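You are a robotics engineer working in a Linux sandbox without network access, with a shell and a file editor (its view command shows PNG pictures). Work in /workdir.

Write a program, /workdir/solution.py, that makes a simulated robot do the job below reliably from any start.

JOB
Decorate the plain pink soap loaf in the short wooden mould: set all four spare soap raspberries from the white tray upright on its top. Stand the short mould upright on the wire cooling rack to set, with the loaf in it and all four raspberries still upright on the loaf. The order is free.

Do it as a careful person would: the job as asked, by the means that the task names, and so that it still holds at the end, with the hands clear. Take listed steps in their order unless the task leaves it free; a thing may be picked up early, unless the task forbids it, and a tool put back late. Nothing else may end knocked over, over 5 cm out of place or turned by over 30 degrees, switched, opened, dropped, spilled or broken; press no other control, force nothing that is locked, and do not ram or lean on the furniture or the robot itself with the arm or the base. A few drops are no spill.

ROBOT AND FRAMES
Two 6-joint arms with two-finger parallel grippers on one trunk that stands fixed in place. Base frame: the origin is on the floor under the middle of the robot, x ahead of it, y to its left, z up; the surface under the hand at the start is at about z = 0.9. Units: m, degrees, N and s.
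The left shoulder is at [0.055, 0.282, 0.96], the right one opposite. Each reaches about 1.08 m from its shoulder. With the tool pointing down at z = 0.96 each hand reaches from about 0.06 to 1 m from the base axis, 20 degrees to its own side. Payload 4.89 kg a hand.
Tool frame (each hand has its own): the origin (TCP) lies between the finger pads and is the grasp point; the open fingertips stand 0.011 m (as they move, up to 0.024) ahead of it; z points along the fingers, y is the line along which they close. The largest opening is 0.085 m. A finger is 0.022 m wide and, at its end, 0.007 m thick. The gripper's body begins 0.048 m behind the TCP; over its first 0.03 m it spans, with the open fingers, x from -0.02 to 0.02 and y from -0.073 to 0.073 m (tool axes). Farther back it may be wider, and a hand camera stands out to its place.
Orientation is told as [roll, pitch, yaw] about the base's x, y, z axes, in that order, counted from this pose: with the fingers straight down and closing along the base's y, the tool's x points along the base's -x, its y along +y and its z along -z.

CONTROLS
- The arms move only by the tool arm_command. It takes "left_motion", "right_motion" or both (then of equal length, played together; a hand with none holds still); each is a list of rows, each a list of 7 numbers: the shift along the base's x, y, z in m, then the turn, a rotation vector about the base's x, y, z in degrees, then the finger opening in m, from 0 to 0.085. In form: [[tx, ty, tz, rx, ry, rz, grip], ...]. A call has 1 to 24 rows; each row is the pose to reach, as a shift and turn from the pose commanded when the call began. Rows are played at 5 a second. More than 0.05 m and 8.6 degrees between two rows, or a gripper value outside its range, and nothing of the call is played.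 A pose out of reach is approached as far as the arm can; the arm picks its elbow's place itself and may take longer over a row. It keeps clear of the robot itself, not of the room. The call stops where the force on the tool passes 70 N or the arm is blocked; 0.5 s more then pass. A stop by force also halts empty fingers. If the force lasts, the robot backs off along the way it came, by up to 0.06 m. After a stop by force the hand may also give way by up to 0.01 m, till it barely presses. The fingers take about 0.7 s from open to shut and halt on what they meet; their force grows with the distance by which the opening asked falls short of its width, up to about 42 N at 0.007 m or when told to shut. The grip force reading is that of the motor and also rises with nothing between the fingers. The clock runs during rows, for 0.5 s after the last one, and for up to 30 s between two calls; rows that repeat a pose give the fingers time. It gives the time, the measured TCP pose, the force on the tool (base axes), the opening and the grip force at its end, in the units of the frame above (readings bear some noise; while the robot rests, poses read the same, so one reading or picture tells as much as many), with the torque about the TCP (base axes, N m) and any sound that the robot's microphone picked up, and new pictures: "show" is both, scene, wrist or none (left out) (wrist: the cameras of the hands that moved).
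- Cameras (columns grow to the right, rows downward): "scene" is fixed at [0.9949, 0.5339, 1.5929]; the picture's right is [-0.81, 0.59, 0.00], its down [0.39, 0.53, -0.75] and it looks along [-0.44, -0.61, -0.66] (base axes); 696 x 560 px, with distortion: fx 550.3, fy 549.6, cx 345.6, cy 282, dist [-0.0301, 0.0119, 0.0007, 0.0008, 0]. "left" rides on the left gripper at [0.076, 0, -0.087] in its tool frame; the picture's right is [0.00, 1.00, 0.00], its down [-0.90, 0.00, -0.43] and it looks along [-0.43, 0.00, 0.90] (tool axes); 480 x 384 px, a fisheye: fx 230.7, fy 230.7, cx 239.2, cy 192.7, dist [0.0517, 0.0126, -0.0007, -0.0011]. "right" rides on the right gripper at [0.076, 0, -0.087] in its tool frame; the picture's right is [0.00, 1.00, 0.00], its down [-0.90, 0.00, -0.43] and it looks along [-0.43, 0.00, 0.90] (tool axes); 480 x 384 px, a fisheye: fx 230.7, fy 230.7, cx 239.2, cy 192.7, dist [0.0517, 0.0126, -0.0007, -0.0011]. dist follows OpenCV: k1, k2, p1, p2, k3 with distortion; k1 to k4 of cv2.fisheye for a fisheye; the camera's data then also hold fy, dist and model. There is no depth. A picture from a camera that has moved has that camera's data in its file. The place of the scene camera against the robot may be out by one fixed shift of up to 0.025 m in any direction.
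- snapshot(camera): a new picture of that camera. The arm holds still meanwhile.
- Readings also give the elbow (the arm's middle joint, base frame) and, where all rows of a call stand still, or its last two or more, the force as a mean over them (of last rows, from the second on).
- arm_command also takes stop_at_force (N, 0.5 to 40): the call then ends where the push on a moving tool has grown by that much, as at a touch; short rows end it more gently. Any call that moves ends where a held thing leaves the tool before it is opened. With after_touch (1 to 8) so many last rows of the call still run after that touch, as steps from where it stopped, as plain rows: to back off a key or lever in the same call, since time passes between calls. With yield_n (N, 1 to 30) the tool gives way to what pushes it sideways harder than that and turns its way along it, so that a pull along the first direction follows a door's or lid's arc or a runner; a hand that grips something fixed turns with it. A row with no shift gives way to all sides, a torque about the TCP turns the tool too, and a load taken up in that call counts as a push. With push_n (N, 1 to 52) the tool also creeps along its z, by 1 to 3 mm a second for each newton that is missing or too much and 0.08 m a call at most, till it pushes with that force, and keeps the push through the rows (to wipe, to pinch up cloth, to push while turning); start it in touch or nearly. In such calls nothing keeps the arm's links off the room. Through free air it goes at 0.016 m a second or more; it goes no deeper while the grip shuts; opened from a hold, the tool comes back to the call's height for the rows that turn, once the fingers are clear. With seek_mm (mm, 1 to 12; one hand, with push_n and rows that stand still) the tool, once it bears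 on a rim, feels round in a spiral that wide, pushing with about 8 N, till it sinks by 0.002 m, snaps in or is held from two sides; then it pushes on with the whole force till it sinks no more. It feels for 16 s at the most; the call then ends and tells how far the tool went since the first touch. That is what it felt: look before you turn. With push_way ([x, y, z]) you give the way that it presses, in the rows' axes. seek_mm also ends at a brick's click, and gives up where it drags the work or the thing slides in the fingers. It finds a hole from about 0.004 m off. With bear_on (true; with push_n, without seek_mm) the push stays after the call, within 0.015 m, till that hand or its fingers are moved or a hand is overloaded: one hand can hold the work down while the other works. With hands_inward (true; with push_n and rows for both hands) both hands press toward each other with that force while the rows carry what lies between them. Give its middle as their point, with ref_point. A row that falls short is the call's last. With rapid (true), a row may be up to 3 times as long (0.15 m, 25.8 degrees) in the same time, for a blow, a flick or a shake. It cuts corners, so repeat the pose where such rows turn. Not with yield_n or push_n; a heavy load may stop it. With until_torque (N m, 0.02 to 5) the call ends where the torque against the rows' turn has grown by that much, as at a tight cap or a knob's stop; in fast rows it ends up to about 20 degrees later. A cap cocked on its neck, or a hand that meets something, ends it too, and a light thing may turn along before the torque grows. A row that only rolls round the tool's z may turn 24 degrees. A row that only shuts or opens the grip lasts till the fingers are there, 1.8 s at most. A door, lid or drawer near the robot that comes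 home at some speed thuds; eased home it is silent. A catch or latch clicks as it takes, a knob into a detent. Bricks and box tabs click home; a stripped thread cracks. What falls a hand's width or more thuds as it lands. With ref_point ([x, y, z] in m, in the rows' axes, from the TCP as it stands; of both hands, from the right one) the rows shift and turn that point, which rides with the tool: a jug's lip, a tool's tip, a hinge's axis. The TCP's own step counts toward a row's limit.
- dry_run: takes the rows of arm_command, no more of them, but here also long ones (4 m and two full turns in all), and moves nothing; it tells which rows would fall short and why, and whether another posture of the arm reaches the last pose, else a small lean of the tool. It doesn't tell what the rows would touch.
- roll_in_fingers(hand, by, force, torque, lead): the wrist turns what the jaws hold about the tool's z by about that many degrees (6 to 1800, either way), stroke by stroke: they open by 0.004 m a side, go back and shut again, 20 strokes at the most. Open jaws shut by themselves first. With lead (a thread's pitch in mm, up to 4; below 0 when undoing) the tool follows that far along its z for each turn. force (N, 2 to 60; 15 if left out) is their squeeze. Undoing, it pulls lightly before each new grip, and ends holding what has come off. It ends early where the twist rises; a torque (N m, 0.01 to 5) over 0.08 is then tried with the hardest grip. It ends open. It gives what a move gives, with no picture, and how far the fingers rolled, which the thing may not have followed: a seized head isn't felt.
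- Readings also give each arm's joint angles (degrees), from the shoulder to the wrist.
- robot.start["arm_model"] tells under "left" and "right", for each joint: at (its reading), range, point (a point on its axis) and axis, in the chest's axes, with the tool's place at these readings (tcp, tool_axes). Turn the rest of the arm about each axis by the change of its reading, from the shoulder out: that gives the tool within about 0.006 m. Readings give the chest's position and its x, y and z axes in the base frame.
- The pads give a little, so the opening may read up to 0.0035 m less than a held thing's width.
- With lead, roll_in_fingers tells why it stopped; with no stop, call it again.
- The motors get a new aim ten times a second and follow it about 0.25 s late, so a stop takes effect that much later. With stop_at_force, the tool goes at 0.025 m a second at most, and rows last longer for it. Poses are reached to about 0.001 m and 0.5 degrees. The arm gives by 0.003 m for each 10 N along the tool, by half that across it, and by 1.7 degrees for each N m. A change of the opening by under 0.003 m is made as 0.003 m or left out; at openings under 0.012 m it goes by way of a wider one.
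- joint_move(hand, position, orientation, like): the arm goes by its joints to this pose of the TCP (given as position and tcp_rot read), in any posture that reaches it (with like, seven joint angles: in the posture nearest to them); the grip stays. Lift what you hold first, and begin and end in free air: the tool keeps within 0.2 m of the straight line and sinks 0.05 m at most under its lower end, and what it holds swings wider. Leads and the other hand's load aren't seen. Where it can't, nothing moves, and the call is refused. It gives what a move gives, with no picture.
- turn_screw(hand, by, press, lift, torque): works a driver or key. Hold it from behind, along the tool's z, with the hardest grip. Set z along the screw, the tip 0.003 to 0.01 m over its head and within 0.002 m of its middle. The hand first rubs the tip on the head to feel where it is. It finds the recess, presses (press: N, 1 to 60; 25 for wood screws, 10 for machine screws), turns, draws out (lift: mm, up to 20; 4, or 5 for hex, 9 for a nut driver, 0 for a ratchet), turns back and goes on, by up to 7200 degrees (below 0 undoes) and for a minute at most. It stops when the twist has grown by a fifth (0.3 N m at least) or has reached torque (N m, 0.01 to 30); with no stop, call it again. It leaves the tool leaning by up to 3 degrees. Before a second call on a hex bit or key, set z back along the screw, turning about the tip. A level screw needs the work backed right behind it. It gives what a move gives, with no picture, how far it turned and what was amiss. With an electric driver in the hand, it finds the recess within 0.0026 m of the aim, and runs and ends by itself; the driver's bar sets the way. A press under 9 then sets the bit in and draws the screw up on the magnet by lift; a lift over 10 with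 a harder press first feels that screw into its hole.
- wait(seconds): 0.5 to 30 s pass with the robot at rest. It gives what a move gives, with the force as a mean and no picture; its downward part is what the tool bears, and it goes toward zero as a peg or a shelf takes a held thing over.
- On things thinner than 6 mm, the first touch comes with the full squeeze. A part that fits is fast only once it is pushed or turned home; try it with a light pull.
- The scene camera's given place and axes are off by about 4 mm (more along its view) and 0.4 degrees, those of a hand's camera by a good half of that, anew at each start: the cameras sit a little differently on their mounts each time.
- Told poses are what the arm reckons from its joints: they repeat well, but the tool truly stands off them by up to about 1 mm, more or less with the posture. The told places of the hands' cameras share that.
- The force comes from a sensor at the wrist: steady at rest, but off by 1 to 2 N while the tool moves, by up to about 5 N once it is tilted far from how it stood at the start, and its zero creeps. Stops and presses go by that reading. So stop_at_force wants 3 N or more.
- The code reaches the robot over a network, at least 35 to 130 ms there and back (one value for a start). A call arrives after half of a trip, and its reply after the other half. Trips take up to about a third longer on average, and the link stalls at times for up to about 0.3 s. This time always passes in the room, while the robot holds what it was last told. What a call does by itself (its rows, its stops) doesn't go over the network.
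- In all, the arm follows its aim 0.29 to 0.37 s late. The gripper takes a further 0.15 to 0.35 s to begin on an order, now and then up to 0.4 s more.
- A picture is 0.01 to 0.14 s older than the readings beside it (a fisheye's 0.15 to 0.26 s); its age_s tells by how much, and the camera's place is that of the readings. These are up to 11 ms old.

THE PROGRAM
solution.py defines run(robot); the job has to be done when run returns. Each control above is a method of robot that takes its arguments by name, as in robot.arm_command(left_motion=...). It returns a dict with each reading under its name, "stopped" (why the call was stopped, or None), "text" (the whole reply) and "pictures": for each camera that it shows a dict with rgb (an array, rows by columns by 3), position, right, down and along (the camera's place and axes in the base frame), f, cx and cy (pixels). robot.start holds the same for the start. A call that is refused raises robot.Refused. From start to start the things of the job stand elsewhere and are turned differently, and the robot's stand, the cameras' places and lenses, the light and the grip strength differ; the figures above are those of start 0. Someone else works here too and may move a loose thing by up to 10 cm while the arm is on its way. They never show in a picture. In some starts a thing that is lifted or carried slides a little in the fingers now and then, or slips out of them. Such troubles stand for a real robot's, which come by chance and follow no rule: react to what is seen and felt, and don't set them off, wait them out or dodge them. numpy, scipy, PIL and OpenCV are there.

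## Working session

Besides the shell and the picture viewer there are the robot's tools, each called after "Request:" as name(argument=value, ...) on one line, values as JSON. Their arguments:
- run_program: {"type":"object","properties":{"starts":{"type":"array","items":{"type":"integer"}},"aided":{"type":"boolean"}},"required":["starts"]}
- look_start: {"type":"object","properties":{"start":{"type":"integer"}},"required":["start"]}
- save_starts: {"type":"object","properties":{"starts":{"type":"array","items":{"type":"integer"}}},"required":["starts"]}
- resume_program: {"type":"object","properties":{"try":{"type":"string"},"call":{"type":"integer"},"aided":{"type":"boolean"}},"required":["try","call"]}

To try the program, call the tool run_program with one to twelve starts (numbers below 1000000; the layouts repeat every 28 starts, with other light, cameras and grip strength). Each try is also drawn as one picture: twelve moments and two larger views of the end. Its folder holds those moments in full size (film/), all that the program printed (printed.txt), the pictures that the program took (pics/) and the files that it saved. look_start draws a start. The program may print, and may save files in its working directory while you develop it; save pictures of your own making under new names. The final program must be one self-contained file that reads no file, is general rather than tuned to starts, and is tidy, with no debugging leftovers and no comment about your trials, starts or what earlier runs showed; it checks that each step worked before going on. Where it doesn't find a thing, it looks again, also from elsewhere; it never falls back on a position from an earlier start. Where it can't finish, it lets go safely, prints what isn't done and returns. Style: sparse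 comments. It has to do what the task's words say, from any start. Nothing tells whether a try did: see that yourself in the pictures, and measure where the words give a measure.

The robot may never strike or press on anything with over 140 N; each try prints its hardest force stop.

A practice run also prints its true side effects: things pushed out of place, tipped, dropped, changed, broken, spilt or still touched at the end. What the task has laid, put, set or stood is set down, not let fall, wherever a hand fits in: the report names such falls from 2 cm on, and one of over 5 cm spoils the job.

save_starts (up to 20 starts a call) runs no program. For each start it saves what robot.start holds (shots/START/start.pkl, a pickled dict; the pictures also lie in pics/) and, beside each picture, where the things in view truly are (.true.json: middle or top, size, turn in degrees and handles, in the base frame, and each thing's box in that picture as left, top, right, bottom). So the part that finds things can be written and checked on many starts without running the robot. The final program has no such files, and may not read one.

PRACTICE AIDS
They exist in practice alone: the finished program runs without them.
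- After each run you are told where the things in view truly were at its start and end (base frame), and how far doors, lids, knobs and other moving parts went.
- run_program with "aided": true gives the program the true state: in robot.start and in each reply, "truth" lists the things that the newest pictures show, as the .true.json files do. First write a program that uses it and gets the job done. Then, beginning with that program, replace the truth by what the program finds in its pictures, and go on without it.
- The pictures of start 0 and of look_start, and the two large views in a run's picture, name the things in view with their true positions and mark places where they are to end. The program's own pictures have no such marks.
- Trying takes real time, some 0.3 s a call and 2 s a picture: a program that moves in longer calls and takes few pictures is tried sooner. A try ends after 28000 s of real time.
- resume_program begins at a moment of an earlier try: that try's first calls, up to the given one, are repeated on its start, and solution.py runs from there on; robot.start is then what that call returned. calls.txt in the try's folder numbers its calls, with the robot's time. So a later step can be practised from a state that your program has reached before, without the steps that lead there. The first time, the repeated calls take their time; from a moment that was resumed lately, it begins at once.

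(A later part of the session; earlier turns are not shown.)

```bash
cd /workdir && sed -n 1,330p job.py
```

```text
SIDES = {"left": 1, "right": -1}
LOOKOUTS = [((0.72, 0.17), (0.45, -0.17)), ((0.62, 0.35), (0.5, -0.4)), ((0.68, 0.0), (0.35, -0.3))]
SEARCH = [(0.5, 0.05), (0.4, -0.15), (0.35, 0.15), (0.65, 0.2), (0.62, -0.08), (0.45, 0.35), (0.4, -0.3)]
RIGHT_REST = pose_at([0.47, -0.41, 1.35])
LEFT_REST = pose_at([0.45, 0.3, 1.2])
EYE = CLEAR - CAMERA[2]
SQUEEZE, STIFFNESS = 24.0, 2500.0


def camera_over(xy, z, yaw=0.0):
    return pose_at(lift(xy, z), yaw, part=CAMERA)


def beside(mould, hand, gap, back=0.0, rise=0.0):
    """The pose in which both open fingertips of a hand stand a gap away from a long side of the mould."""
    side = SIDES[hand]
    xy = mould.world([-back, side * (MOULD[1] / 2 + 0.0156 + gap)])
    return pose_at(lift(xy, mould.z + 0.043 + rise), mould.yaw + 90 * side, lean=45, roll=-10 * side * (back > 0))


def finger_points(width):
    pads = [(x, s * y, z) for x in np.linspace(-0.011, 0.011, 5) for y in (width / 2, width / 2 + 0.008)
            for z in (TIP, TIP - 0.006, TIP - 0.014) for s in (-1, 1)]
    links = [(x, y, z) for x in (-0.02, 0.02) for y in np.linspace(-0.06, 0.06, 7) for z in (-0.022, -0.045)]
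    housing = [(x, y, -0.075) for x in (-0.05, 0.1) for y in (-0.03, 0.03)]
    return np.array(pads + links + housing)


def tips_down(pose, floor):
    """Slides a pose along the fingers till their lowest corner is at the given height."""
    tool = frame(pose)
    lowest = pose[2] + tool[2, 2] * TIP - 0.011 * abs(tool[2, 0])
    return pose + np.r_[tool[:, 2] * (floor - lowest) / tool[2, 2], 0, 0, 0]


class Job:
    def __init__(self, robot):
        self.arms = Arms(robot)
        self.rack = find_rack([self.arms.view("right", robot.start)])
        self.mould = self.tray = self.load = None
        self.surveyed = self.calibrated = False
        self.placed, self.lost, self.failed = 0, [], []

    # Finding things

    def survey(self):
        arms, rack, mould = self.arms, None, None
        for left, right in LOOKOUTS:
            right = pose_at([*right, 1.255])
            if self.rack:
                right = camera_over(self.rack.xy, TABLE + 0.44, wrap(self.rack.yaw - 55, 180) - 35)
                right[:2] = np.maximum(right[:2], [0.38, -0.32])
            arms.travel(left=pose_at([*left, 1.2], lean=-20), right=right)
            views = [arms.look(hand) for hand in HANDS]
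            self.rack = rack = find_rack(views[1:], self.rack if self.mould else None) or rack or find_rack(views)
            mould = max(filter(None, [*map(find_mould, views), mould]), key=lambda m: m.seen, default=None)
            if rack and mould and rack.seen > 0.7:
                self.note_mould(mould)
                self.surveyed = True
                return
        raise Trouble(f"the {'cooling rack' if mould else 'short mould'} is not in sight")

    def note_mould(self, mould):
        mould.z = RACK_TOP if self.rack.outside(mould.xy) < 0 else TABLE
        self.mould = mould

    def mould_on_rack(self):
        return bool(self.mould and self.rack) and self.rack.outside(self.mould.outline()).max() < -0.013

    def floor_at(self, view, ray):
        for box, floor in ((self.mould, self.mould.z + LOAF_HEIGHT), (self.tray, TRAY_FLOOR), (self.rack, RACK_TOP)):
            if box and box.outside(view.meet(ray, floor + BERRY_WAIST)) < 0:
                return floor
        return TABLE

    def examine(self, top, floor, wanted, thorough):
        """The raspberries in a view from above; if thorough, they are also seen from two sides."""
        groups = [[spot] for spot in find_berries(top, self.floor_at) if wanted(spot)]
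        if not (groups and thorough):
            return [fit_berry(group) for group in groups]
        middle = np.mean([group[0].point[:2] for group in groups], 0)
        for heading in (45, 135):
            pose = camera_over(middle + 0.9 * (EYE - floor) * axes(heading)[0], EYE, heading - 90)
            if not self.arms.reaches("left", pose):
                continue
            self.arms.travel(left=pose)
            spots = find_berries(self.arms.look(), lambda view, ray: floor)
            for group in groups:
                group += nearest(spots, group[0].point, 0.014)
        if not self.calibrated and not self.lost:
            self.arms.mount["left"], self.calibrated = calibrate(groups), True
            top.remount(self.arms.mount["left"])
        self.confirmed = [len(group) > 1 for group in groups]
        return [fit_berry(group) for group in groups]

    def read_loaf(self):
        for height in (EYE, EYE + 0.15, EYE, EYE):
            self.arms.travel(left=camera_over(self.mould.xy, height, self.mould.yaw + 90), right=RIGHT_REST)
            view = self.arms.look()
            mould = find_mould(view)
            if mould:
                shift = np.linalg.norm(mould.xy - self.mould.xy)
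                self.surveyed &= bool(shift < 0.015)
                self.note_mould(mould)
                if shift < 0.015 and height == EYE:
                    break
        else:
            self.surveyed = False
            raise Trouble("the mould is not where it was")
        loaf = mould.z + LOAF_HEIGHT

        def on_loaf(spot):
            return spot.floor == loaf

        berries = self.examine(view, loaf, on_loaf, False)
        if len(berries) >= 4 or any(berry.tilt != UPRIGHT for berry in berries):
            berries = self.examine(view, loaf, on_loaf, True)
        return berries

    def read_tray(self):
        guesses = [self.tray] if self.tray else []
        for guess in itertools.chain(guesses, self.tray_guesses()):
            self.arms.travel(left=camera_over(guess.xy, EYE, wrap(guess.yaw + 45, 180) + 45))
            view = self.arms.look()
            tray = find_tray(view)
            if tray:
                self.tray = tray
                berries = self.examine(view, TRAY_FLOOR, lambda spot: spot.floor == TRAY_FLOOR,
                                       bool(self.lost) or not self.calibrated)
                self.tray = find_tray(view) or tray
                return berries
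        return []

    def loose_spots(self, places):
        """Looks over places from high up and gives what could be raspberries off the loaf."""
        for xy in places:
            pose = camera_over(xy, EYE + 0.08, 45)
            if self.arms.reaches("left", pose):
                self.arms.travel(left=pose)
                view = self.arms.look()
                spots = [spot for spot in find_berries(view, self.floor_at) if spot.floor <= RACK_TOP and spot.alone]
                yield sorted(spots, key=lambda spot: np.linalg.norm(spot.point[:2] - xy))

    def tray_guesses(self):
        for spots in self.loose_spots([(0.62, 0.12), *SEARCH]):
            points = np.array([spot.point[:2] for spot in spots]).reshape(-1, 2)
            if len(points):
                near = np.linalg.norm(points[:, None] - points, axis=-1) < 0.17
                group = points[near[near.sum(1).argmax()]]
                yield Box((group.min(0) + group.max(0)) / 2, 0, TRAY)

    def find_stray(self):
        for spots in self.loose_spots(self.lost[::-1][:3] + SEARCH):
            for spot in spots[:3]:
                pose = camera_over(spot.point, EYE, 45)
                if self.arms.reaches("left", pose):
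                    self.arms.travel(left=pose)
                    berries = self.examine(self.arms.look(), spot.floor, lambda other: other.floor <= RACK_TOP
                                           and np.linalg.norm((other.point - spot.point)[:2]) < 0.05, True)
                    if berries and all(self.confirmed):
                        return berries
        return []

    # The mould: too wide for one gripper, so it is carried between both hands

    def come_beside(self, hands, back):
        """Brings the hands down next to the mould and checks on the way that it is still there."""
        arms = self.arms
        for hand in hands:
            arms.grip[hand] = WIDE
        arms.travel(**{hand: beside(self.mould, hand, 0.03, back, 0.11) for hand in hands})
        for rise in (0.045, 0.0, None):
            mould = find_mould(arms.look())
            if not mould or np.linalg.norm(mould.xy - self.mould.xy) > 0.015 or abs(mould.yaw - self.mould.yaw) > 5:
                raise Trouble("the mould has moved")
            self.note_mould(mould)
            if rise is not None:
                arms.move(guard=10, **{hand: beside(mould, hand, 0.03, back, rise) for hand in hands})

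    def leave_mould(self, hands):
        """Draws the hands back from the mould and lifts them only once they are off it."""
        arms = self.arms
        apart = {hand: arms.pose(hand) + np.r_[0.025 * axes(arms.aim[hand][3])[0], 0, 0, 0, 0] for hand in hands}
        for moving in (hands, hands, hands[:1], hands[-1:]):
            with contextlib.suppress(Trouble):
                arms.move(step=0.012, **{hand: apart[hand] for hand in moving})
                break
        if self.load and self.strain()[0] > 6:
            raise Trouble("the hands still press on the mould")
        self.load = None
        arms.move(**{hand: raised(arms.aim[hand], 0.11) for hand in hands})

    def plan_hold(self):
        """How far the mould has to be slid toward the right hand, and where along it both can hold it."""
        for slide, back in sorted(itertools.product((0, 0.05, 0.1, 0.15, 0.2), (0.012, 0.03)), key=lambda c: c[0] + 4 * c[1]):
            mould = Box(self.mould.world([0, -slide]), self.mould.yaw, MOULD, self.mould.z)
            if all(self.arms.reaches(hand, beside(mould, hand, 0.03, back, 0.11), beside(mould, hand, -0.02, back) + [0.008, 0, 0, 0, 0, 0],
                                     beside(mould, hand, -0.02, back, 0.045) + [0.008, 0, 0, 0, 0, 0]) for hand in ("right", "left")):
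                return slide, back
        raise Trouble("the mould is out of reach")

    def strain(self):
        """The squeeze on the mould and the weight that the hands bear."""
        left, right = (self.arms.force(hand) - self.load[hand] for hand in HANDS)
        return (left - right)[:2] @ axes(self.arms.aim["left"][3])[0] / 2, -(left + right)[2]

    def landing(self):
        """The mould's place on the rack, chosen so that the right shoulder does not swing against the rack."""
        rack = self.rack
        yaw = max(wrap(rack.yaw, 90), 0)
        slack = np.maximum((RACK - MOULD @ np.abs(axes(yaw - rack.yaw))) / 2 - 0.04, 0)
        return Box(rack.world(np.clip(rack.local(np.maximum(rack.xy, [0.42, -0.08])), -slack, slack)), yaw, MOULD, RACK_TOP)

    def move_mould(self):
        arms = self.arms
        self.surveyed = False
        slide, back = self.plan_hold()
        if slide:
            self.come_beside(["left"], 0)
            arms.move(step=0.012, guard=20, left=beside(self.mould, "left", -slide - 0.002))
            self.leave_mould(["left"])
            self.mould.xy = self.mould.world([0, -slide])
        self.come_beside(HANDS, back)
        start, goal, gap = self.mould, self.landing(), -0.004
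        self.load = {hand: arms.force(hand) for hand in HANDS}
        while True:
            arms.move(step=0.008, pressing=True, **{hand: beside(start, hand, gap, back) for hand in HANDS})
            missing = SQUEEZE - self.strain()[0]
            if missing < 3:
                break
            gap -= min(missing / STIFFNESS, 0.005)
            if gap < -0.025:
                raise Trouble("the hands did not meet the mould")

        high = RACK_TOP + 0.027
        corner = [0.75 * goal.xy[0] + 0.25 * start.xy[0], start.xy[1]]
        stops = np.array([[*start.xy, start.yaw, start.z], [*start.xy, start.yaw, high], [*corner, start.yaw, high],
                          [*goal.xy, goal.yaw, high], [*goal.xy, goal.yaw, RACK_TOP + 0.007]])
        for a, b in zip(stops, stops[1:]):
            count = int(max(np.linalg.norm((b - a)[[0, 1, 3]]) / 0.012, abs(b - a)[2] / 1.5)) + 4
            boxes = [Box(s[:2], s[2], MOULD, s[3]) for s in a + (b - a) * eased(count)[:, None]]
            stopped = arms.play({hand: [beside(box, hand, gap, back) for box in boxes + boxes[-1:]] for hand in HANDS}, True)
            squeeze, weight = self.strain()
            if stopped or squeeze < 8 or weight < 3:
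                raise Trouble("the hold on the mould is not sound")
            gap += np.clip((squeeze - np.clip(squeeze, SQUEEZE, SQUEEZE + 8)) / STIFFNESS, -0.003, 0.003)
        self.set_mould_down()

    def set_mould_down(self):
        arms = self.arms
        while self.strain()[1] > 3 and arms.aim["left"][2] > TABLE + 0.036:
            arms.move(pressing=True, **{hand: raised(arms.aim[hand], -0.003) for hand in HANDS})
        self.leave_mould(HANDS)

    # The raspberries

    def room(self, points, berry, others):
        """The horizontal distance from each point to the nearest thing that stands as high as it."""
        mould, tray = self.mould, self.tray
        walls = mould.outside(points)
        things = [(mould.z + MOULD_HEIGHT, -walls - WALL if berry.floor > RACK_TOP else walls)]
        if tray:
            walls = tray.outside(points)
            things.append((TRAY_RIM, -walls if berry.floor == TRAY_FLOOR else walls - TRAY_WALL))
        if berry.floor == TABLE:
            things.append((RACK_TOP, self.rack.outside(points) - 0.004))
        things += [(other.floor + 0.019, np.linalg.norm(points[..., :2] - other.xy, axis=-1) - 0.01)
                   for other in others if other is not berry]
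        return np.min([np.where(points[..., 2] < top + 0.0015, gap, 1.0) for top, gap in things], 0)

    def grasps(self, berry, others, anyhow):
        """Poses with the pads on the raspberry and room for the fingers, each with its merit."""
        square = (self.tray if berry.floor < RACK_TOP and self.tray else self.mould).yaw + np.arange(0, 360, 15)
        if anyhow:
            turns = itertools.product(square, (0, 14))
        elif berry.tilt == UPRIGHT:
            turns = [(wrap(yaw, 180), 0) for yaw in square[:12]]
        else:
            turns = [(yaw, -25) for yaw in (square if berry.tilt == ON_TIP else berry.heading + np.array([168, 180, 192]))]
        ring, fingers = berry.point - 0.006 * berry.axis, np.vstack([finger_points(AJAR), finger_points(0.02)])
        for yaw, lean in turns:
            if any(np.linalg.norm(pose[:2] - berry.xy) < 0.02 and abs(wrap(pose[3] - yaw, 180)) < 8 for pose in self.failed):
                continue
            skew = abs(wrap(yaw - berry.heading, 180)) if berry.tilt % 180 else 0
            shifts = [-0.002] if lean < 0 else np.arange(-0.006, 0.0061, 0.002)
            for x, y in itertools.product(shifts, (0, -0.0025, 0.0025)):
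                pose = tips_down(pose_at(ring, wrap(yaw + 40, 360) - 40, lean, part=(x, y, TIP)), berry.floor)
                room = self.room(pose[:3] + fingers @ frame(pose).T, berry, others).min()
                if room > 0.0012:
                    cost = 0.3 * abs(x) + 0.5 * abs(y) + 5e-5 * skew + 2e-6 * abs(pose[3] - 30) + 1e-4 * abs(lean)
                    yield min(room, 0.005) - cost, pose

    def choose(self, berries, others):
        """A raspberry and a grasp for it: one that advances the job if there is one, else any."""
        for anyhow in (False, True):
            options = [(berry.tilt, -merit, berry, pose) for berry in berries for merit, pose in self.grasps(berry, others, anyhow)]
            tried = set()
            for *_, berry, pose in sorted(options, key=lambda option: option[:2]):
                if (berry, *pose[3:]) not in tried and self.arms.reaches("left", raised(pose, 0.12), pose):
                    return berry, pose
                tried.add((berry, *pose[3:]))
        return None, None

    def hover(self, berry, pose, width):
        """Comes over a raspberry and corrects the pose by a last look."""
        arms = self.arms
        arms.grip["left"] = width
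        above = raised(pose, 0.04 - (pose[2] - tips_down(pose, berry.floor)[2]))
        arms.travel(left=above)
        spots = nearest(find_berries(arms.look(), lambda view, ray: berry.floor), berry.point, 0.006 if berry.tilt else 0.004)
        if spots and berry.tilt == UPRIGHT:
            return pose + np.r_[spots[0].point[:2] - berry.xy, 0, 0, 0, 0]
        if not spots and not pose[5]:
            raise Trouble("the raspberry has moved")
        return pose

    def come_down(self, pose, beyond):
        """Lowers the left hand till it touches, and gives the height of that over the pose."""
        for _ in range(2):
            touched = (self.arms.aim["left"][2] > pose[2] + 0.007 and self.arms.touch(raised(pose, 0.005), 0.003)
                       or self.arms.touch(raised(pose, -beyond), 0.0005))
            height = self.arms.pose("left")[2] - pose[2]
            if not touched or height < 0.002:
                break
        return height

    def nudge(self, berry, others):
        """Slides a hemmed-in raspberry into the open, between loose fingertips that stay above the rim."""
```

```bash
cd /workdir && sed -n '331,$p' job.py; cat dev.py drop.py build.sh lg.sh
```

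```text
        cage, plans = 0.022, []
        for heading, length, x in itertools.product(range(0, 360, 15), (0.012, 0.02, 0.03, 0.06, 0.1), (0, -0.006, 0.006)):
            steps = np.linspace(0, length, 8)[:, None] * np.r_[axes(heading)[0], 0]
            pose = pose_at(lift(berry.xy, max(berry.floor + 0.01, TRAY_RIM + 0.002)), wrap(heading + 90, 180), part=(x, 0, TIP))
            fingers = self.room(pose[:3] + finger_points(cage) @ frame(pose).T + steps[:, None], berry, others).min()
            track = self.room(lift(berry.point + steps, berry.floor), berry, others)
            if fingers > 0.001 and track.min() > min(track[0], BERRY_RADIUS) - 0.0005:
                plans.append((min(track[-1], 0.025) - 0.1 * length - 0.5 * abs(x), pose, steps[-1] * (1 + 0.003 / length)))
        if not plans:
            return False
        _, pose, shift = max(plans, key=lambda plan: plan[0])
        pose = self.hover(berry, pose, cage)
        if self.arms.touch(pose, 0.002) or self.arms.touch(pose + np.r_[shift, 0, 0, 0], 0.002):
            raise Trouble("the fingers met something beside the raspberry")
        self.arms.move(step=0.01, left=raised(self.arms.aim["left"], 0.025))
        self.lost.append(berry.xy + shift[:2])
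        return True

    def pick(self, berry, pose):
        """Takes a raspberry and gives its middle in the tool's axes."""
        arms = self.arms
        pose = self.hover(berry, pose, AJAR)
        self.failed.append(pose)
        height = self.come_down(pose, 0.0025)
        if height > 0.004:
            raise Trouble("the fingers met something beside the raspberry")
        arms.move(left=raised(pose, max(height + 0.0015, 0)))
        arms.fingers(PINCH)
        held = (berry.point - arms.aim["left"][:3]) @ frame(arms.aim["left"]) * [1, 0, 1]
        if not arms.holding():
            raise Trouble("the fingers missed the raspberry")
        arms.move(step=0.012, left=raised(arms.aim["left"], 0.03))
        self.failed.pop()
        return held

    def carry(self, pose):
        """Carries a raspberry low to a place just over the pose, rising only where the mould is near."""
        arms = self.arms
        start, goal = arms.aim["left"], raised(pose, 0.03)
        line = start + (goal - start) * np.linspace(0, 1, 30)[:, None]
        near = np.flatnonzero(self.mould.outside(line) < 0.075)
        low, high = RACK_TOP + TIP + 0.028, self.mould.z + LOAF_HEIGHT + TIP + 0.03
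        legs = [(line[0], low), (line[-1], low)]
        if len(near):
            first, last = line[near[0]], line[near[-1]]
            legs = [(line[0], low), (first, low)] * bool(near[0]) + [(first, high), (last, high)]
            legs += [(last, low), (line[-1], low)] * bool(near[-1] < len(line) - 1)
        for stop in [np.r_[point[:2], z, point[3:]] for point, z in legs] + [goal]:
            if not arms.holding():
                raise Trouble("the raspberry slipped out")
            if np.abs(stop - arms.aim["left"]).max() > 0.003:
                arms.move(step=0.025, left=stop)

    def put(self, pose):
        if self.come_down(pose, 0.005) > 0.01:
            raise Trouble("the raspberry met something on the way down")
        self.let_go()

    def let_go(self):
        self.arms.fingers(AJAR + 0.002)
        self.arms.move(step=0.012, left=raised(self.arms.aim["left"], 0.03))

    def place(self, held, present):
        for _ in range(3):
            mould, plans = self.mould, []
            slots = [(x, 0) for x in (-0.057, 0.057, -0.019, 0.019)]
            for slot in slots + list(itertools.product(np.arange(-0.06, 0.061, 0.01), (0, -0.013, 0.013))):
                berry = Berry(mould.world(slot), mould.z + LOAF_HEIGHT)
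                pose = pose_at(berry.point, mould.yaw, part=held)
                points = np.vstack([pose[:3] + finger_points(AJAR) @ frame(pose).T, berry.point + lift(0.01 * fan(12), 0)])
                plans.append((min(self.room(points, berry, present).min(), 0.008), pose))
            pose = max(plans, key=lambda plan: plan[0])[1]
            self.carry(pose)
            if mould_is_there(self.arms.look(), mould):
                return self.put(pose)
            present = self.read_loaf()
        raise Trouble("the mould keeps moving")

    def free_place(self):
        """A bare piece of the table, on the left hand's side, where the hand can lean over."""
        for xy in ((0.45, 0.22), (0.55, 0.35), (0.7, 0.2)):
            self.arms.travel(left=camera_over(xy, EYE + 0.12, 45))
            cells = grid(xy, 0.25, 0.005)
            free = (bare_table(self.arms.look(), cells) > 0.06) & (cells[..., 1] > self.mould.xy[1] + 0.2)
            for box in filter(None, (self.rack, self.tray)):
                free &= box.outside(cells) > 0.06
            if free.any():
                return cells[free][np.linalg.norm(cells[free] - xy, axis=1).argmin()]
        raise Trouble("there is no free place to set the raspberry upright")

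    def set_aside(self, berry, pose):
        """Sets a raspberry on the bare table, turned toward upright as far as this grasp allows."""
        xy = self.free_place()
        lean, askew = pose[5], wrap(pose[3] - berry.heading - 180, 360) if berry.tilt % 180 else 0
        turns = [berry.tilt - rest for rest in (30, ON_SIDE, ON_SHOULDER) if abs(askew) < 15]
        turn = max([t for t in turns if 0 <= t <= 50 - lean], default=0)
        held = self.pick(berry, pose)
        goal = pose_at(lift(xy, TABLE + 0.0095), np.clip(wrap(90 + askew, 360), -150, 150), lean + turn, part=held)
        goal[2] = max(goal[2], TABLE - TIP * frame(goal)[2, 2] + 0.011 * abs(frame(goal)[2, 0]))
        self.carry(np.r_[goal[:5], 0] + [0, 0, 0.015, 0, 0, 0])
        self.arms.move(step=0.02, turn=5, left=raised(goal, 0.025))
        self.lost.append(xy)
        self.put(goal)

    def sits_well(self, berry):
        return berry.tilt == UPRIGHT and (np.abs(self.mould.local(berry.xy)) < [0.075, 0.029]).all()

    def step(self):
        """Does the next thing that is needed; True once the job is seen to be done."""
        if self.load:
            self.set_mould_down()
        if not self.surveyed:
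            self.survey()
        if not self.mould_on_rack():
            self.move_mould()
            return False
        present = self.read_loaf()
        if not self.surveyed:
            return False
        self.placed = sum(map(self.sits_well, present))
        if self.placed >= 4:
            return True
        berries = [berry for berry in present if not self.sits_well(berry)] or self.read_tray() or self.find_stray()
        if not berries:
            raise Trouble("a raspberry is not in sight")
        others = berries + present
        berry, pose = self.choose(berries, others)
        if not berry:
            self.failed = []
            if not any(self.nudge(berry, others) for berry in berries):
                raise Trouble("there is no room to grasp a raspberry")
        elif berry.tilt == UPRIGHT and not pose[5]:
            self.place(self.pick(berry, pose), [other for other in present if other is not berry])
        else:
            self.set_aside(berry, pose)
        return False

    def recover(self):
        """Sets down whatever is held and lifts the hands clear."""
        arms = self.arms
        if self.load:
            self.set_mould_down()
        elif arms.grip["left"] == PINCH:
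            self.lost.append(arms.aim["left"][:2])
            if arms.holding():
                arms.touch(raised(arms.aim["left"], TABLE + TIP - 0.004 - arms.aim["left"][2]), 0.002)
            self.let_go()
        arms.travel(**{hand: raised(pose, max(CLEAR - pose[2], 0)) for hand, pose in arms.aim.items()})


def nearest(spots, point, within):
    spots = sorted(spots, key=lambda spot: np.linalg.norm((spot.point - point)[:2]))
    return [spot for spot in spots[:1] if np.linalg.norm((spot.point - point)[:2]) < within]


def run(robot):
    job, done, troubles = Job(robot), False, 0
    for _ in range(45):
        try:
            done = job.step()
        except (Trouble, robot.Refused) as trouble:
            print("Trouble:", trouble)
            troubles += 1
            with contextlib.suppress(Trouble, robot.Refused):
                job.recover()
        if done or troubles >= 14:
            break
    with contextlib.suppress(Trouble, robot.Refused):
        job.recover()
        job.arms.travel(left=LEFT_REST, right=RIGHT_REST)
    if done:
        print("Done: the mould stands on the rack with four raspberries upright on the loaf.")
    else:
        print(f"Not done: the mould is {'' if job.mould_on_rack() else 'not '}on the rack, "
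              f"and {4 - job.placed} of the four raspberries are not upright on the loaf.")


# ---- development hooks ----
import builtins, json as _json
_LOG = open('log.txt', 'w', buffering=1)
def log(*a): builtins.print(*a, file=_LOG)
np.set_printoptions(precision=4, suppress=True, linewidth=200)
class Spy:
    def __init__(s, robot):
        s.r = robot; s.start = robot.start; s.Refused = robot.Refused; s.n = 0; s.truth = robot.start.get('truth')
    def __getattr__(s, name):
        def call(**kw):
            import sys
            f = sys._getframe(1); who = []
            while f and len(who) < 12:
                who.append(f.f_code.co_name); f = f.f_back
            who = [w for w in who if w not in ('play', 'call', 'run', '<listcomp>', '<genexpr>', '<module>', '<dictcomp>', 'work', 'real_run')][:3]
            r = getattr(s.r, name)(**kw); s.n += 1
            if r.get('truth'): s.truth = r['truth']
            if name == 'dry_run': log(s.n, 'dry', r['text'][:150])
            elif name == 'snapshot':
                log(s.n, 'snap', kw['camera'], '<'.join(who))
                if r.get('truth'): _json.dump(r['truth'], open(f'truth_{s.n:03d}.json', 'w'))
                import pickle; pickle.dump(r['pictures'][kw['camera']], open(f'k{s.n:03d}_{kw["camera"]}.pkl', 'wb'))
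            else:
                extra = [l[:160] for l in r['text'].split('\n') if not l.startswith(('left_', 'right_', 'time', 'chest', 'truth', 'left joints', 'right joints', 'hardest'))]
                for h in HANDS:
                    if h + '_motion' in kw or name == 'wait':
                        log(s.n, f"t={r['time']:.1f}", '<'.join(who), h[0], r[h + '_position'], r[h + '_tcp_rot'], 'F', r[h + '_force'], 'w', r[h + '_grip_width'], 'q1', r[h + '_joint angles'][0], extra or '')
            return r
        return call
real_run = run
def _wrap(name, show):
    f = globals()[name]
    def g(*a, **k):
        r = f(*a, **k); log('   ', name, show(r, a)); return r
    globals()[name] = g
_bx = lambda r, a: r and f"{r.xy} yaw {r.yaw:.1f} z {r.z:.4f} {getattr(r,'seen',getattr(r,'rating',0)):.2f}"
for _n in ('find_mould', 'find_rack', 'find_tray'): _wrap(_n, _bx)
_wrap('calibrate', lambda r, a: (r, [len(g) for g in a[0]])); _wrap('mould_is_there', lambda r, a: r)
_wrap('find_berries', lambda r, a: [(s.point.round(4).tolist(), round(s.radius*1000,1)) for s in r])
_fb = fit_berry
def fit_berry(spots):
    c = []; b = _fb(spots, c); log('    fit', len(spots), b.point, b.tilt, round(b.heading), np.round(c, 2)); return b
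def print(*a): log('PRINT', *a); builtins.print(*a)
def run(robot):
    real_run(Spy(robot))

_place = Job.place
_drops = [0]
_rng = np.random.default_rng()
def place(self, held, present):
    k = _drops[0]; _drops[0] += 1
    if k >= 4: return _place(self, held, present)
    m, t = self.mould, self.tray
    s = _rng.choice([-1, 1])
    if k == 0:   # beside the mould's wall on the rack
        side = -1 if m.xy[1] > self.rack.xy[1] + 0.04 else 1
        xy, z, yaw = m.world([_rng.uniform(-0.06, 0.06), side * 0.072]), RACK_TOP, m.yaw + 90 * side
        if side < 0: xy, z, yaw = m.world([0.122, _rng.uniform(-0.03, 0.03)]), RACK_TOP, m.yaw
    elif k == 1:  # on the loaf near the rim
        xy, z, yaw = m.world([_rng.uniform(-0.06, 0.06), -0.022]), m.z + LOAF_HEIGHT, m.yaw + 90
    elif k == 2:  # tray corner
        c = np.array([s * 0.062, -0.042]); xy, z, yaw = t.world(c), TRAY_FLOOR, t.yaw + 90 + 45 * s
        if np.cos(np.radians(t.yaw)) < 0: yaw = wrap(yaw, 360)
    else:         # outside the tray's wall
        xy, z, yaw = t.xy + [_rng.uniform(-0.07, 0.07), 0.061 + 0.018], TABLE, 90
    lean = _rng.uniform(45, 60)
    goal = pose_at(lift(xy, z + 0.022), yaw, lean, part=held)
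    log('DROP', k, xy, yaw, lean)
    self.arms.travel(left=raised(goal, 0.05))
    self.arms.move(step=0.02, left=goal)
    self.arms.fingers(0.03)
    raise Trouble("dropped on purpose")
Job.place = place
cd /workdir; cat per.py mot.py job.py dev.py $@ > solution.py; python -c "import solution"; rm -f log.txt
# usage: lg.sh run from to
sed -e 's/"left joints allow[^"]*",\? \?//; s/"right joints allow[^"]*",\? \?//; s/np.float64//g; s/\[\]$//; s/; the commanded pose.*//; s/the force on the tool changed by as much as was asked/TOUCH/; s/ q1 [-0-9.]*//' runs/$1/log.txt | sed -n "$2,$3p" | grep -v "dry every\| snap " | cut -c1-${4:-210}
```

```bash
cd /workdir && ls runs | tail -20; grep -n "DROP\|PRINT" runs/013_start13/log.txt; wc -l runs/013_start13/log.txt; cat mpk.py
```

```text
009_start14
009_start7
010_start0
010_start21
011_start0
011_start16
011_start19
011_start2
011_start27
011_start3
012_start0
012_start1
012_start15
012_start27
012_start5
012_start7
013_start10
013_start13
013_start24
013_start4
100:DROP 0 [ 0.2972 -0.0104] 92.85002906133163 52.305198437186704
106:PRINT Trouble: dropped on purpose
127:PRINT Trouble: the raspberry has moved
153:DROP 1 [ 0.3192 -0.1029] 92.51578623973487 49.133889214905295
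159:PRINT Trouble: dropped on purpose
195:PRINT Trouble: a move stopped: stopped in row 6 (left hand): the held thing left the tool; the commanded pose is now the measured one
231:DROP 2 [0.6923 0.094 ] 134.5 49.17878408387294
237:PRINT Trouble: dropped on purpose
272:DROP 3 [0.6216 0.2156] 90 55.03723129373153
279:PRINT Trouble: dropped on purpose
413:PRINT Trouble: a move stopped: stopped in row 2 (left hand): the held thing left the tool; the commanded pose is now the measured one
788:PRINT Trouble: a raspberry is not in sight
843:PRINT Trouble: a raspberry is not in sight
898:PRINT Trouble: a raspberry is not in sight
953:PRINT Trouble: a raspberry is not in sight
1008:PRINT Trouble: a raspberry is not in sight
1063:PRINT Trouble: a raspberry is not in sight
1118:PRINT Trouble: a raspberry is not in sight
1121:PRINT Not done: the mould is on the rack, and 1 of the four raspberries are not upright on the loaf.
1121 runs/013_start13/log.txt
import sys,pickle,cv2,numpy as np
out,sc,cols=sys.argv[1],float(sys.argv[2]),int(sys.argv[3])
ims=[]
for f in sys.argv[4:]:
    im=pickle.load(open(f,'rb'))['rgb'][:,:,::-1] if f.endswith('pkl') else cv2.imread(f)
    im=cv2.resize(np.ascontiguousarray(im),(int(480*sc),int(384*sc)),interpolation=cv2.INTER_AREA if sc<1 else cv2.INTER_CUBIC)
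    cv2.putText(im,'/'.join(f.split('/')[-2:])[:40],(3,12),0,0.4,(0,255,0),1); ims.append(im)
while len(ims)%cols: ims.append(ims[0]*0)
cv2.imwrite(out,np.vstack([np.hstack(ims[i:i+cols]) for i in range(0,len(ims),cols)]),[1,90])
```

```bash
cd /workdir && sed -n 725,790p runs/013_start13/log.txt | cut -c1-220
```

```text
486 t=896.9 move<carry<place l [0.3309, -0.0796, 1.0296] [0.3, -0.3, 2.7] F [0.9, -0.1, -0.5] w 0.0184 q1 48.1 
487 snap left look<place<place
    mould_is_there True
488 t=899.5 touch<come_down<put l [0.3305, -0.0802, 1.0049] [-0.1, 0.0, 2.2] F [1.0, -0.4, -0.1] w 0.0184 q1 47.9 
489 t=903.2 touch<come_down<put l [0.3305, -0.0802, 0.9997] [-0.1, 0.0, 2.2] F [1.0, -0.3, 0.2] w 0.0184 q1 47.9 ["stopped in row 16 (left hand): the force on the tool changed by as much as was asked; the commanded pose 
490 t=905.1 fingers<let_go<put l [0.3305, -0.0802, 0.9998] [-0.1, 0.0, 2.2] F [0.9, -0.3, -0.3] w 0.03 q1 47.9 
491 t=906.8 move<let_go<put l [0.3305, -0.0802, 1.0295] [-0.1, 0.0, 2.2] F [0.4, 0.0, -0.4] w 0.03 q1 47.9 
492 t=907.8 move<travel<read_loaf l [0.3305, -0.0801, 1.04] [-0.1, 0.1, 2.2] F [0.9, -0.2, -0.5] w 0.03 q1 47.9 
492 t=907.8 move<travel<read_loaf r [0.4697, -0.4097, 1.3499] [0.0, -0.1, -0.2] F [0.9, 0.9, -0.7] w 0.0852 q1 -17.7 
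493 t=912.9 move<travel<read_loaf l [0.3453, -0.0041, 1.0401] [-0.1, 0.0, 92.3] F [0.8, -0.5, -0.3] w 0.03 q1 40.9 
493 t=912.9 move<travel<read_loaf r [0.4698, -0.4097, 1.3499] [0.0, -0.1, -0.2] F [0.6, 1.3, -0.8] w 0.0852 q1 -17.7 
494 snap left look<read_loaf<step
    find_mould [ 0.3492 -0.0796] yaw 2.5 z 0.9175 1.00
    find_berries [([0.3299, -0.0803, 0.9795], np.float64(9.9)), ([0.406, -0.0775, 0.9795], np.float64(10.1)), ([0.2928, -0.0819, 0.9795], np.float64(10.0)), ([0.2959, 0.0021, 0.9235], np.float64(9.8))]
    fit 1 [ 0.3298 -0.0803  0.9825] 0 0 [ 0.51  2.37 99.   99.  ]
    fit 1 [ 0.4064 -0.0775  0.9825] 0 0 [ 1.23  2.26 99.   99.  ]
    fit 1 [ 0.2925 -0.082   0.9825] 0 0 [ 0.75  1.44 99.   99.  ]
495 t=916.8 move<travel<read_tray l [0.6318, 0.2124, 1.0398] [0.2, -0.1, 90.3] F [0.7, -0.1, -0.4] w 0.03 q1 7.3 
496 snap left look<read_tray<step
    find_tray [0.6313 0.1369] yaw 0.0 z 0.9000 0.98
    find_berries []
    find_tray [0.6313 0.1369] yaw 0.0 z 0.9000 0.98
497 dry every row is in reach
498 t=921.1 move<travel<loose_spots l [0.5332, 0.2439, 1.1205] [-0.4, -0.3, 45.1] F [0.8, -0.3, -0.3] w 0.03 q1 5.0 
499 snap left look<loose_spots<find_stray
    find_berries []
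500 dry every row is in reach
501 t=922.6 move<travel<loose_spots l [0.5438, 0.2838, 1.1197] [0.1, 0.3, 45.1] F [0.9, -0.3, -0.3] w 0.03 q1 0.2 
502 snap left look<loose_spots<find_stray
    find_berries []
503 dry every row is in reach
504 t=923.8 move<travel<loose_spots l [0.5436, 0.2836, 1.1206] [0.2, -0.2, 44.6] F [0.6, -0.6, -0.1] w 0.03 q1 0.4 
505 snap left look<loose_spots<find_stray
    find_berries []
506 dry every row is in reach
507 t=926.3 move<travel<loose_spots l [0.5541, 0.1036, 1.1192] [-0.1, 0.1, 45.1] F [1.3, 0.2, -0.1] w 0.03 q1 19.4 
508 snap left look<loose_spots<find_stray
    find_berries []
509 dry every row is in reach
510 t=929.1 move<travel<loose_spots l [0.4534, -0.0961, 1.1204] [-0.2, 0.1, 45.1] F [1.1, 0.0, -0.1] w 0.03 q1 40.7 
511 snap left look<loose_spots<find_stray
    find_berries [([0.3302, -0.0798, 0.9795], np.float64(9.8)), ([0.4061, -0.077, 0.9795], np.float64(9.8)), ([0.2933, -0.0815, 0.9795], np.float64(9.7))]
512 dry every row is in reach
513 t=932.6 move<travel<loose_spots l [0.4038, 0.2035, 1.12] [0.1, -0.1, 45.1] F [1.0, -0.7, -0.6] w 0.03 q1 13.1 
514 snap left look<loose_spots<find_stray
    find_berries []
515 dry every row is in reach
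516 t=936.0 move<travel<loose_spots l [0.7034, 0.2537, 1.1202] [0.2, -0.1, 45.1] F [0.6, -0.2, -0.4] w 0.03 q1 2.9 
517 snap left look<loose_spots<find_stray
    find_berries []
518 dry every row is in reach
519 t=939.2 move<travel<loose_spots l [0.6742, -0.0263, 1.1199] [0.2, 0.3, 44.6] F [1.2, 0.4, -0.4] w 0.03 q1 25.8 
520 snap left look<loose_spots<find_stray
    find_berries []
521 dry every row is in reach
522 t=943.9 move<travel<loose_spots l [0.5033, 0.4038, 1.1199] [-0.2, 0.1, 45.0] F [0.8, -0.1, -0.4] w 0.03 q1 -15.6 
523 snap left look<loose_spots<find_stray
    find_berries []
524 dry every row is in reach
525 t=949.5 move<travel<loose_spots l [0.4541, -0.2437, 1.1192] [0.0, -0.2, 45.1] F [0.9, 0.1, -0.3] w 0.03 q1 49.4 
526 t=950.6 move<travel<loose_spots l [0.4538, -0.2458, 1.1206] [0.0, -0.2, 45.1] F [1.1, 0.0, -0.4] w 0.03 q1 49.5 
527 snap left look<loose_spots<find_stray
    find_berries [([0.2933, -0.0807, 0.9795], np.float64(9.7)), ([0.33, -0.0787, 0.9795], np.float64(9.7)), ([0.4066, -0.0765, 0.9795], np.float64(9.8)), ([0.9431, -0.3584, 0.9055], np.float64(11.3)), ([0.8732, -0.3729, 
PRINT Trouble: a raspberry is not in sight
528 t=953.8 move<travel<read_loaf l [0.3463, -0.0039, 1.0399] [-0.3, 0.1, 92.6] F [0.6, -0.3, -0.2] w 0.03 q1 40.9 
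528 t=953.8 move<travel<read_loaf r [0.4701, -0.4102, 1.3501] [0.1, -0.1, 0.3] F [0.3, 0.7, -0.8] w 0.0852 q1 -17.8 
```

```bash
cd /workdir && d=runs/013_start13; python mpk.py pics/m.jpg 1.3 2 $d/k494_left.pkl $d/k508_left.pkl $d/k511_left.pkl $d/k514_left.pkl
```

```text
(no output)
```

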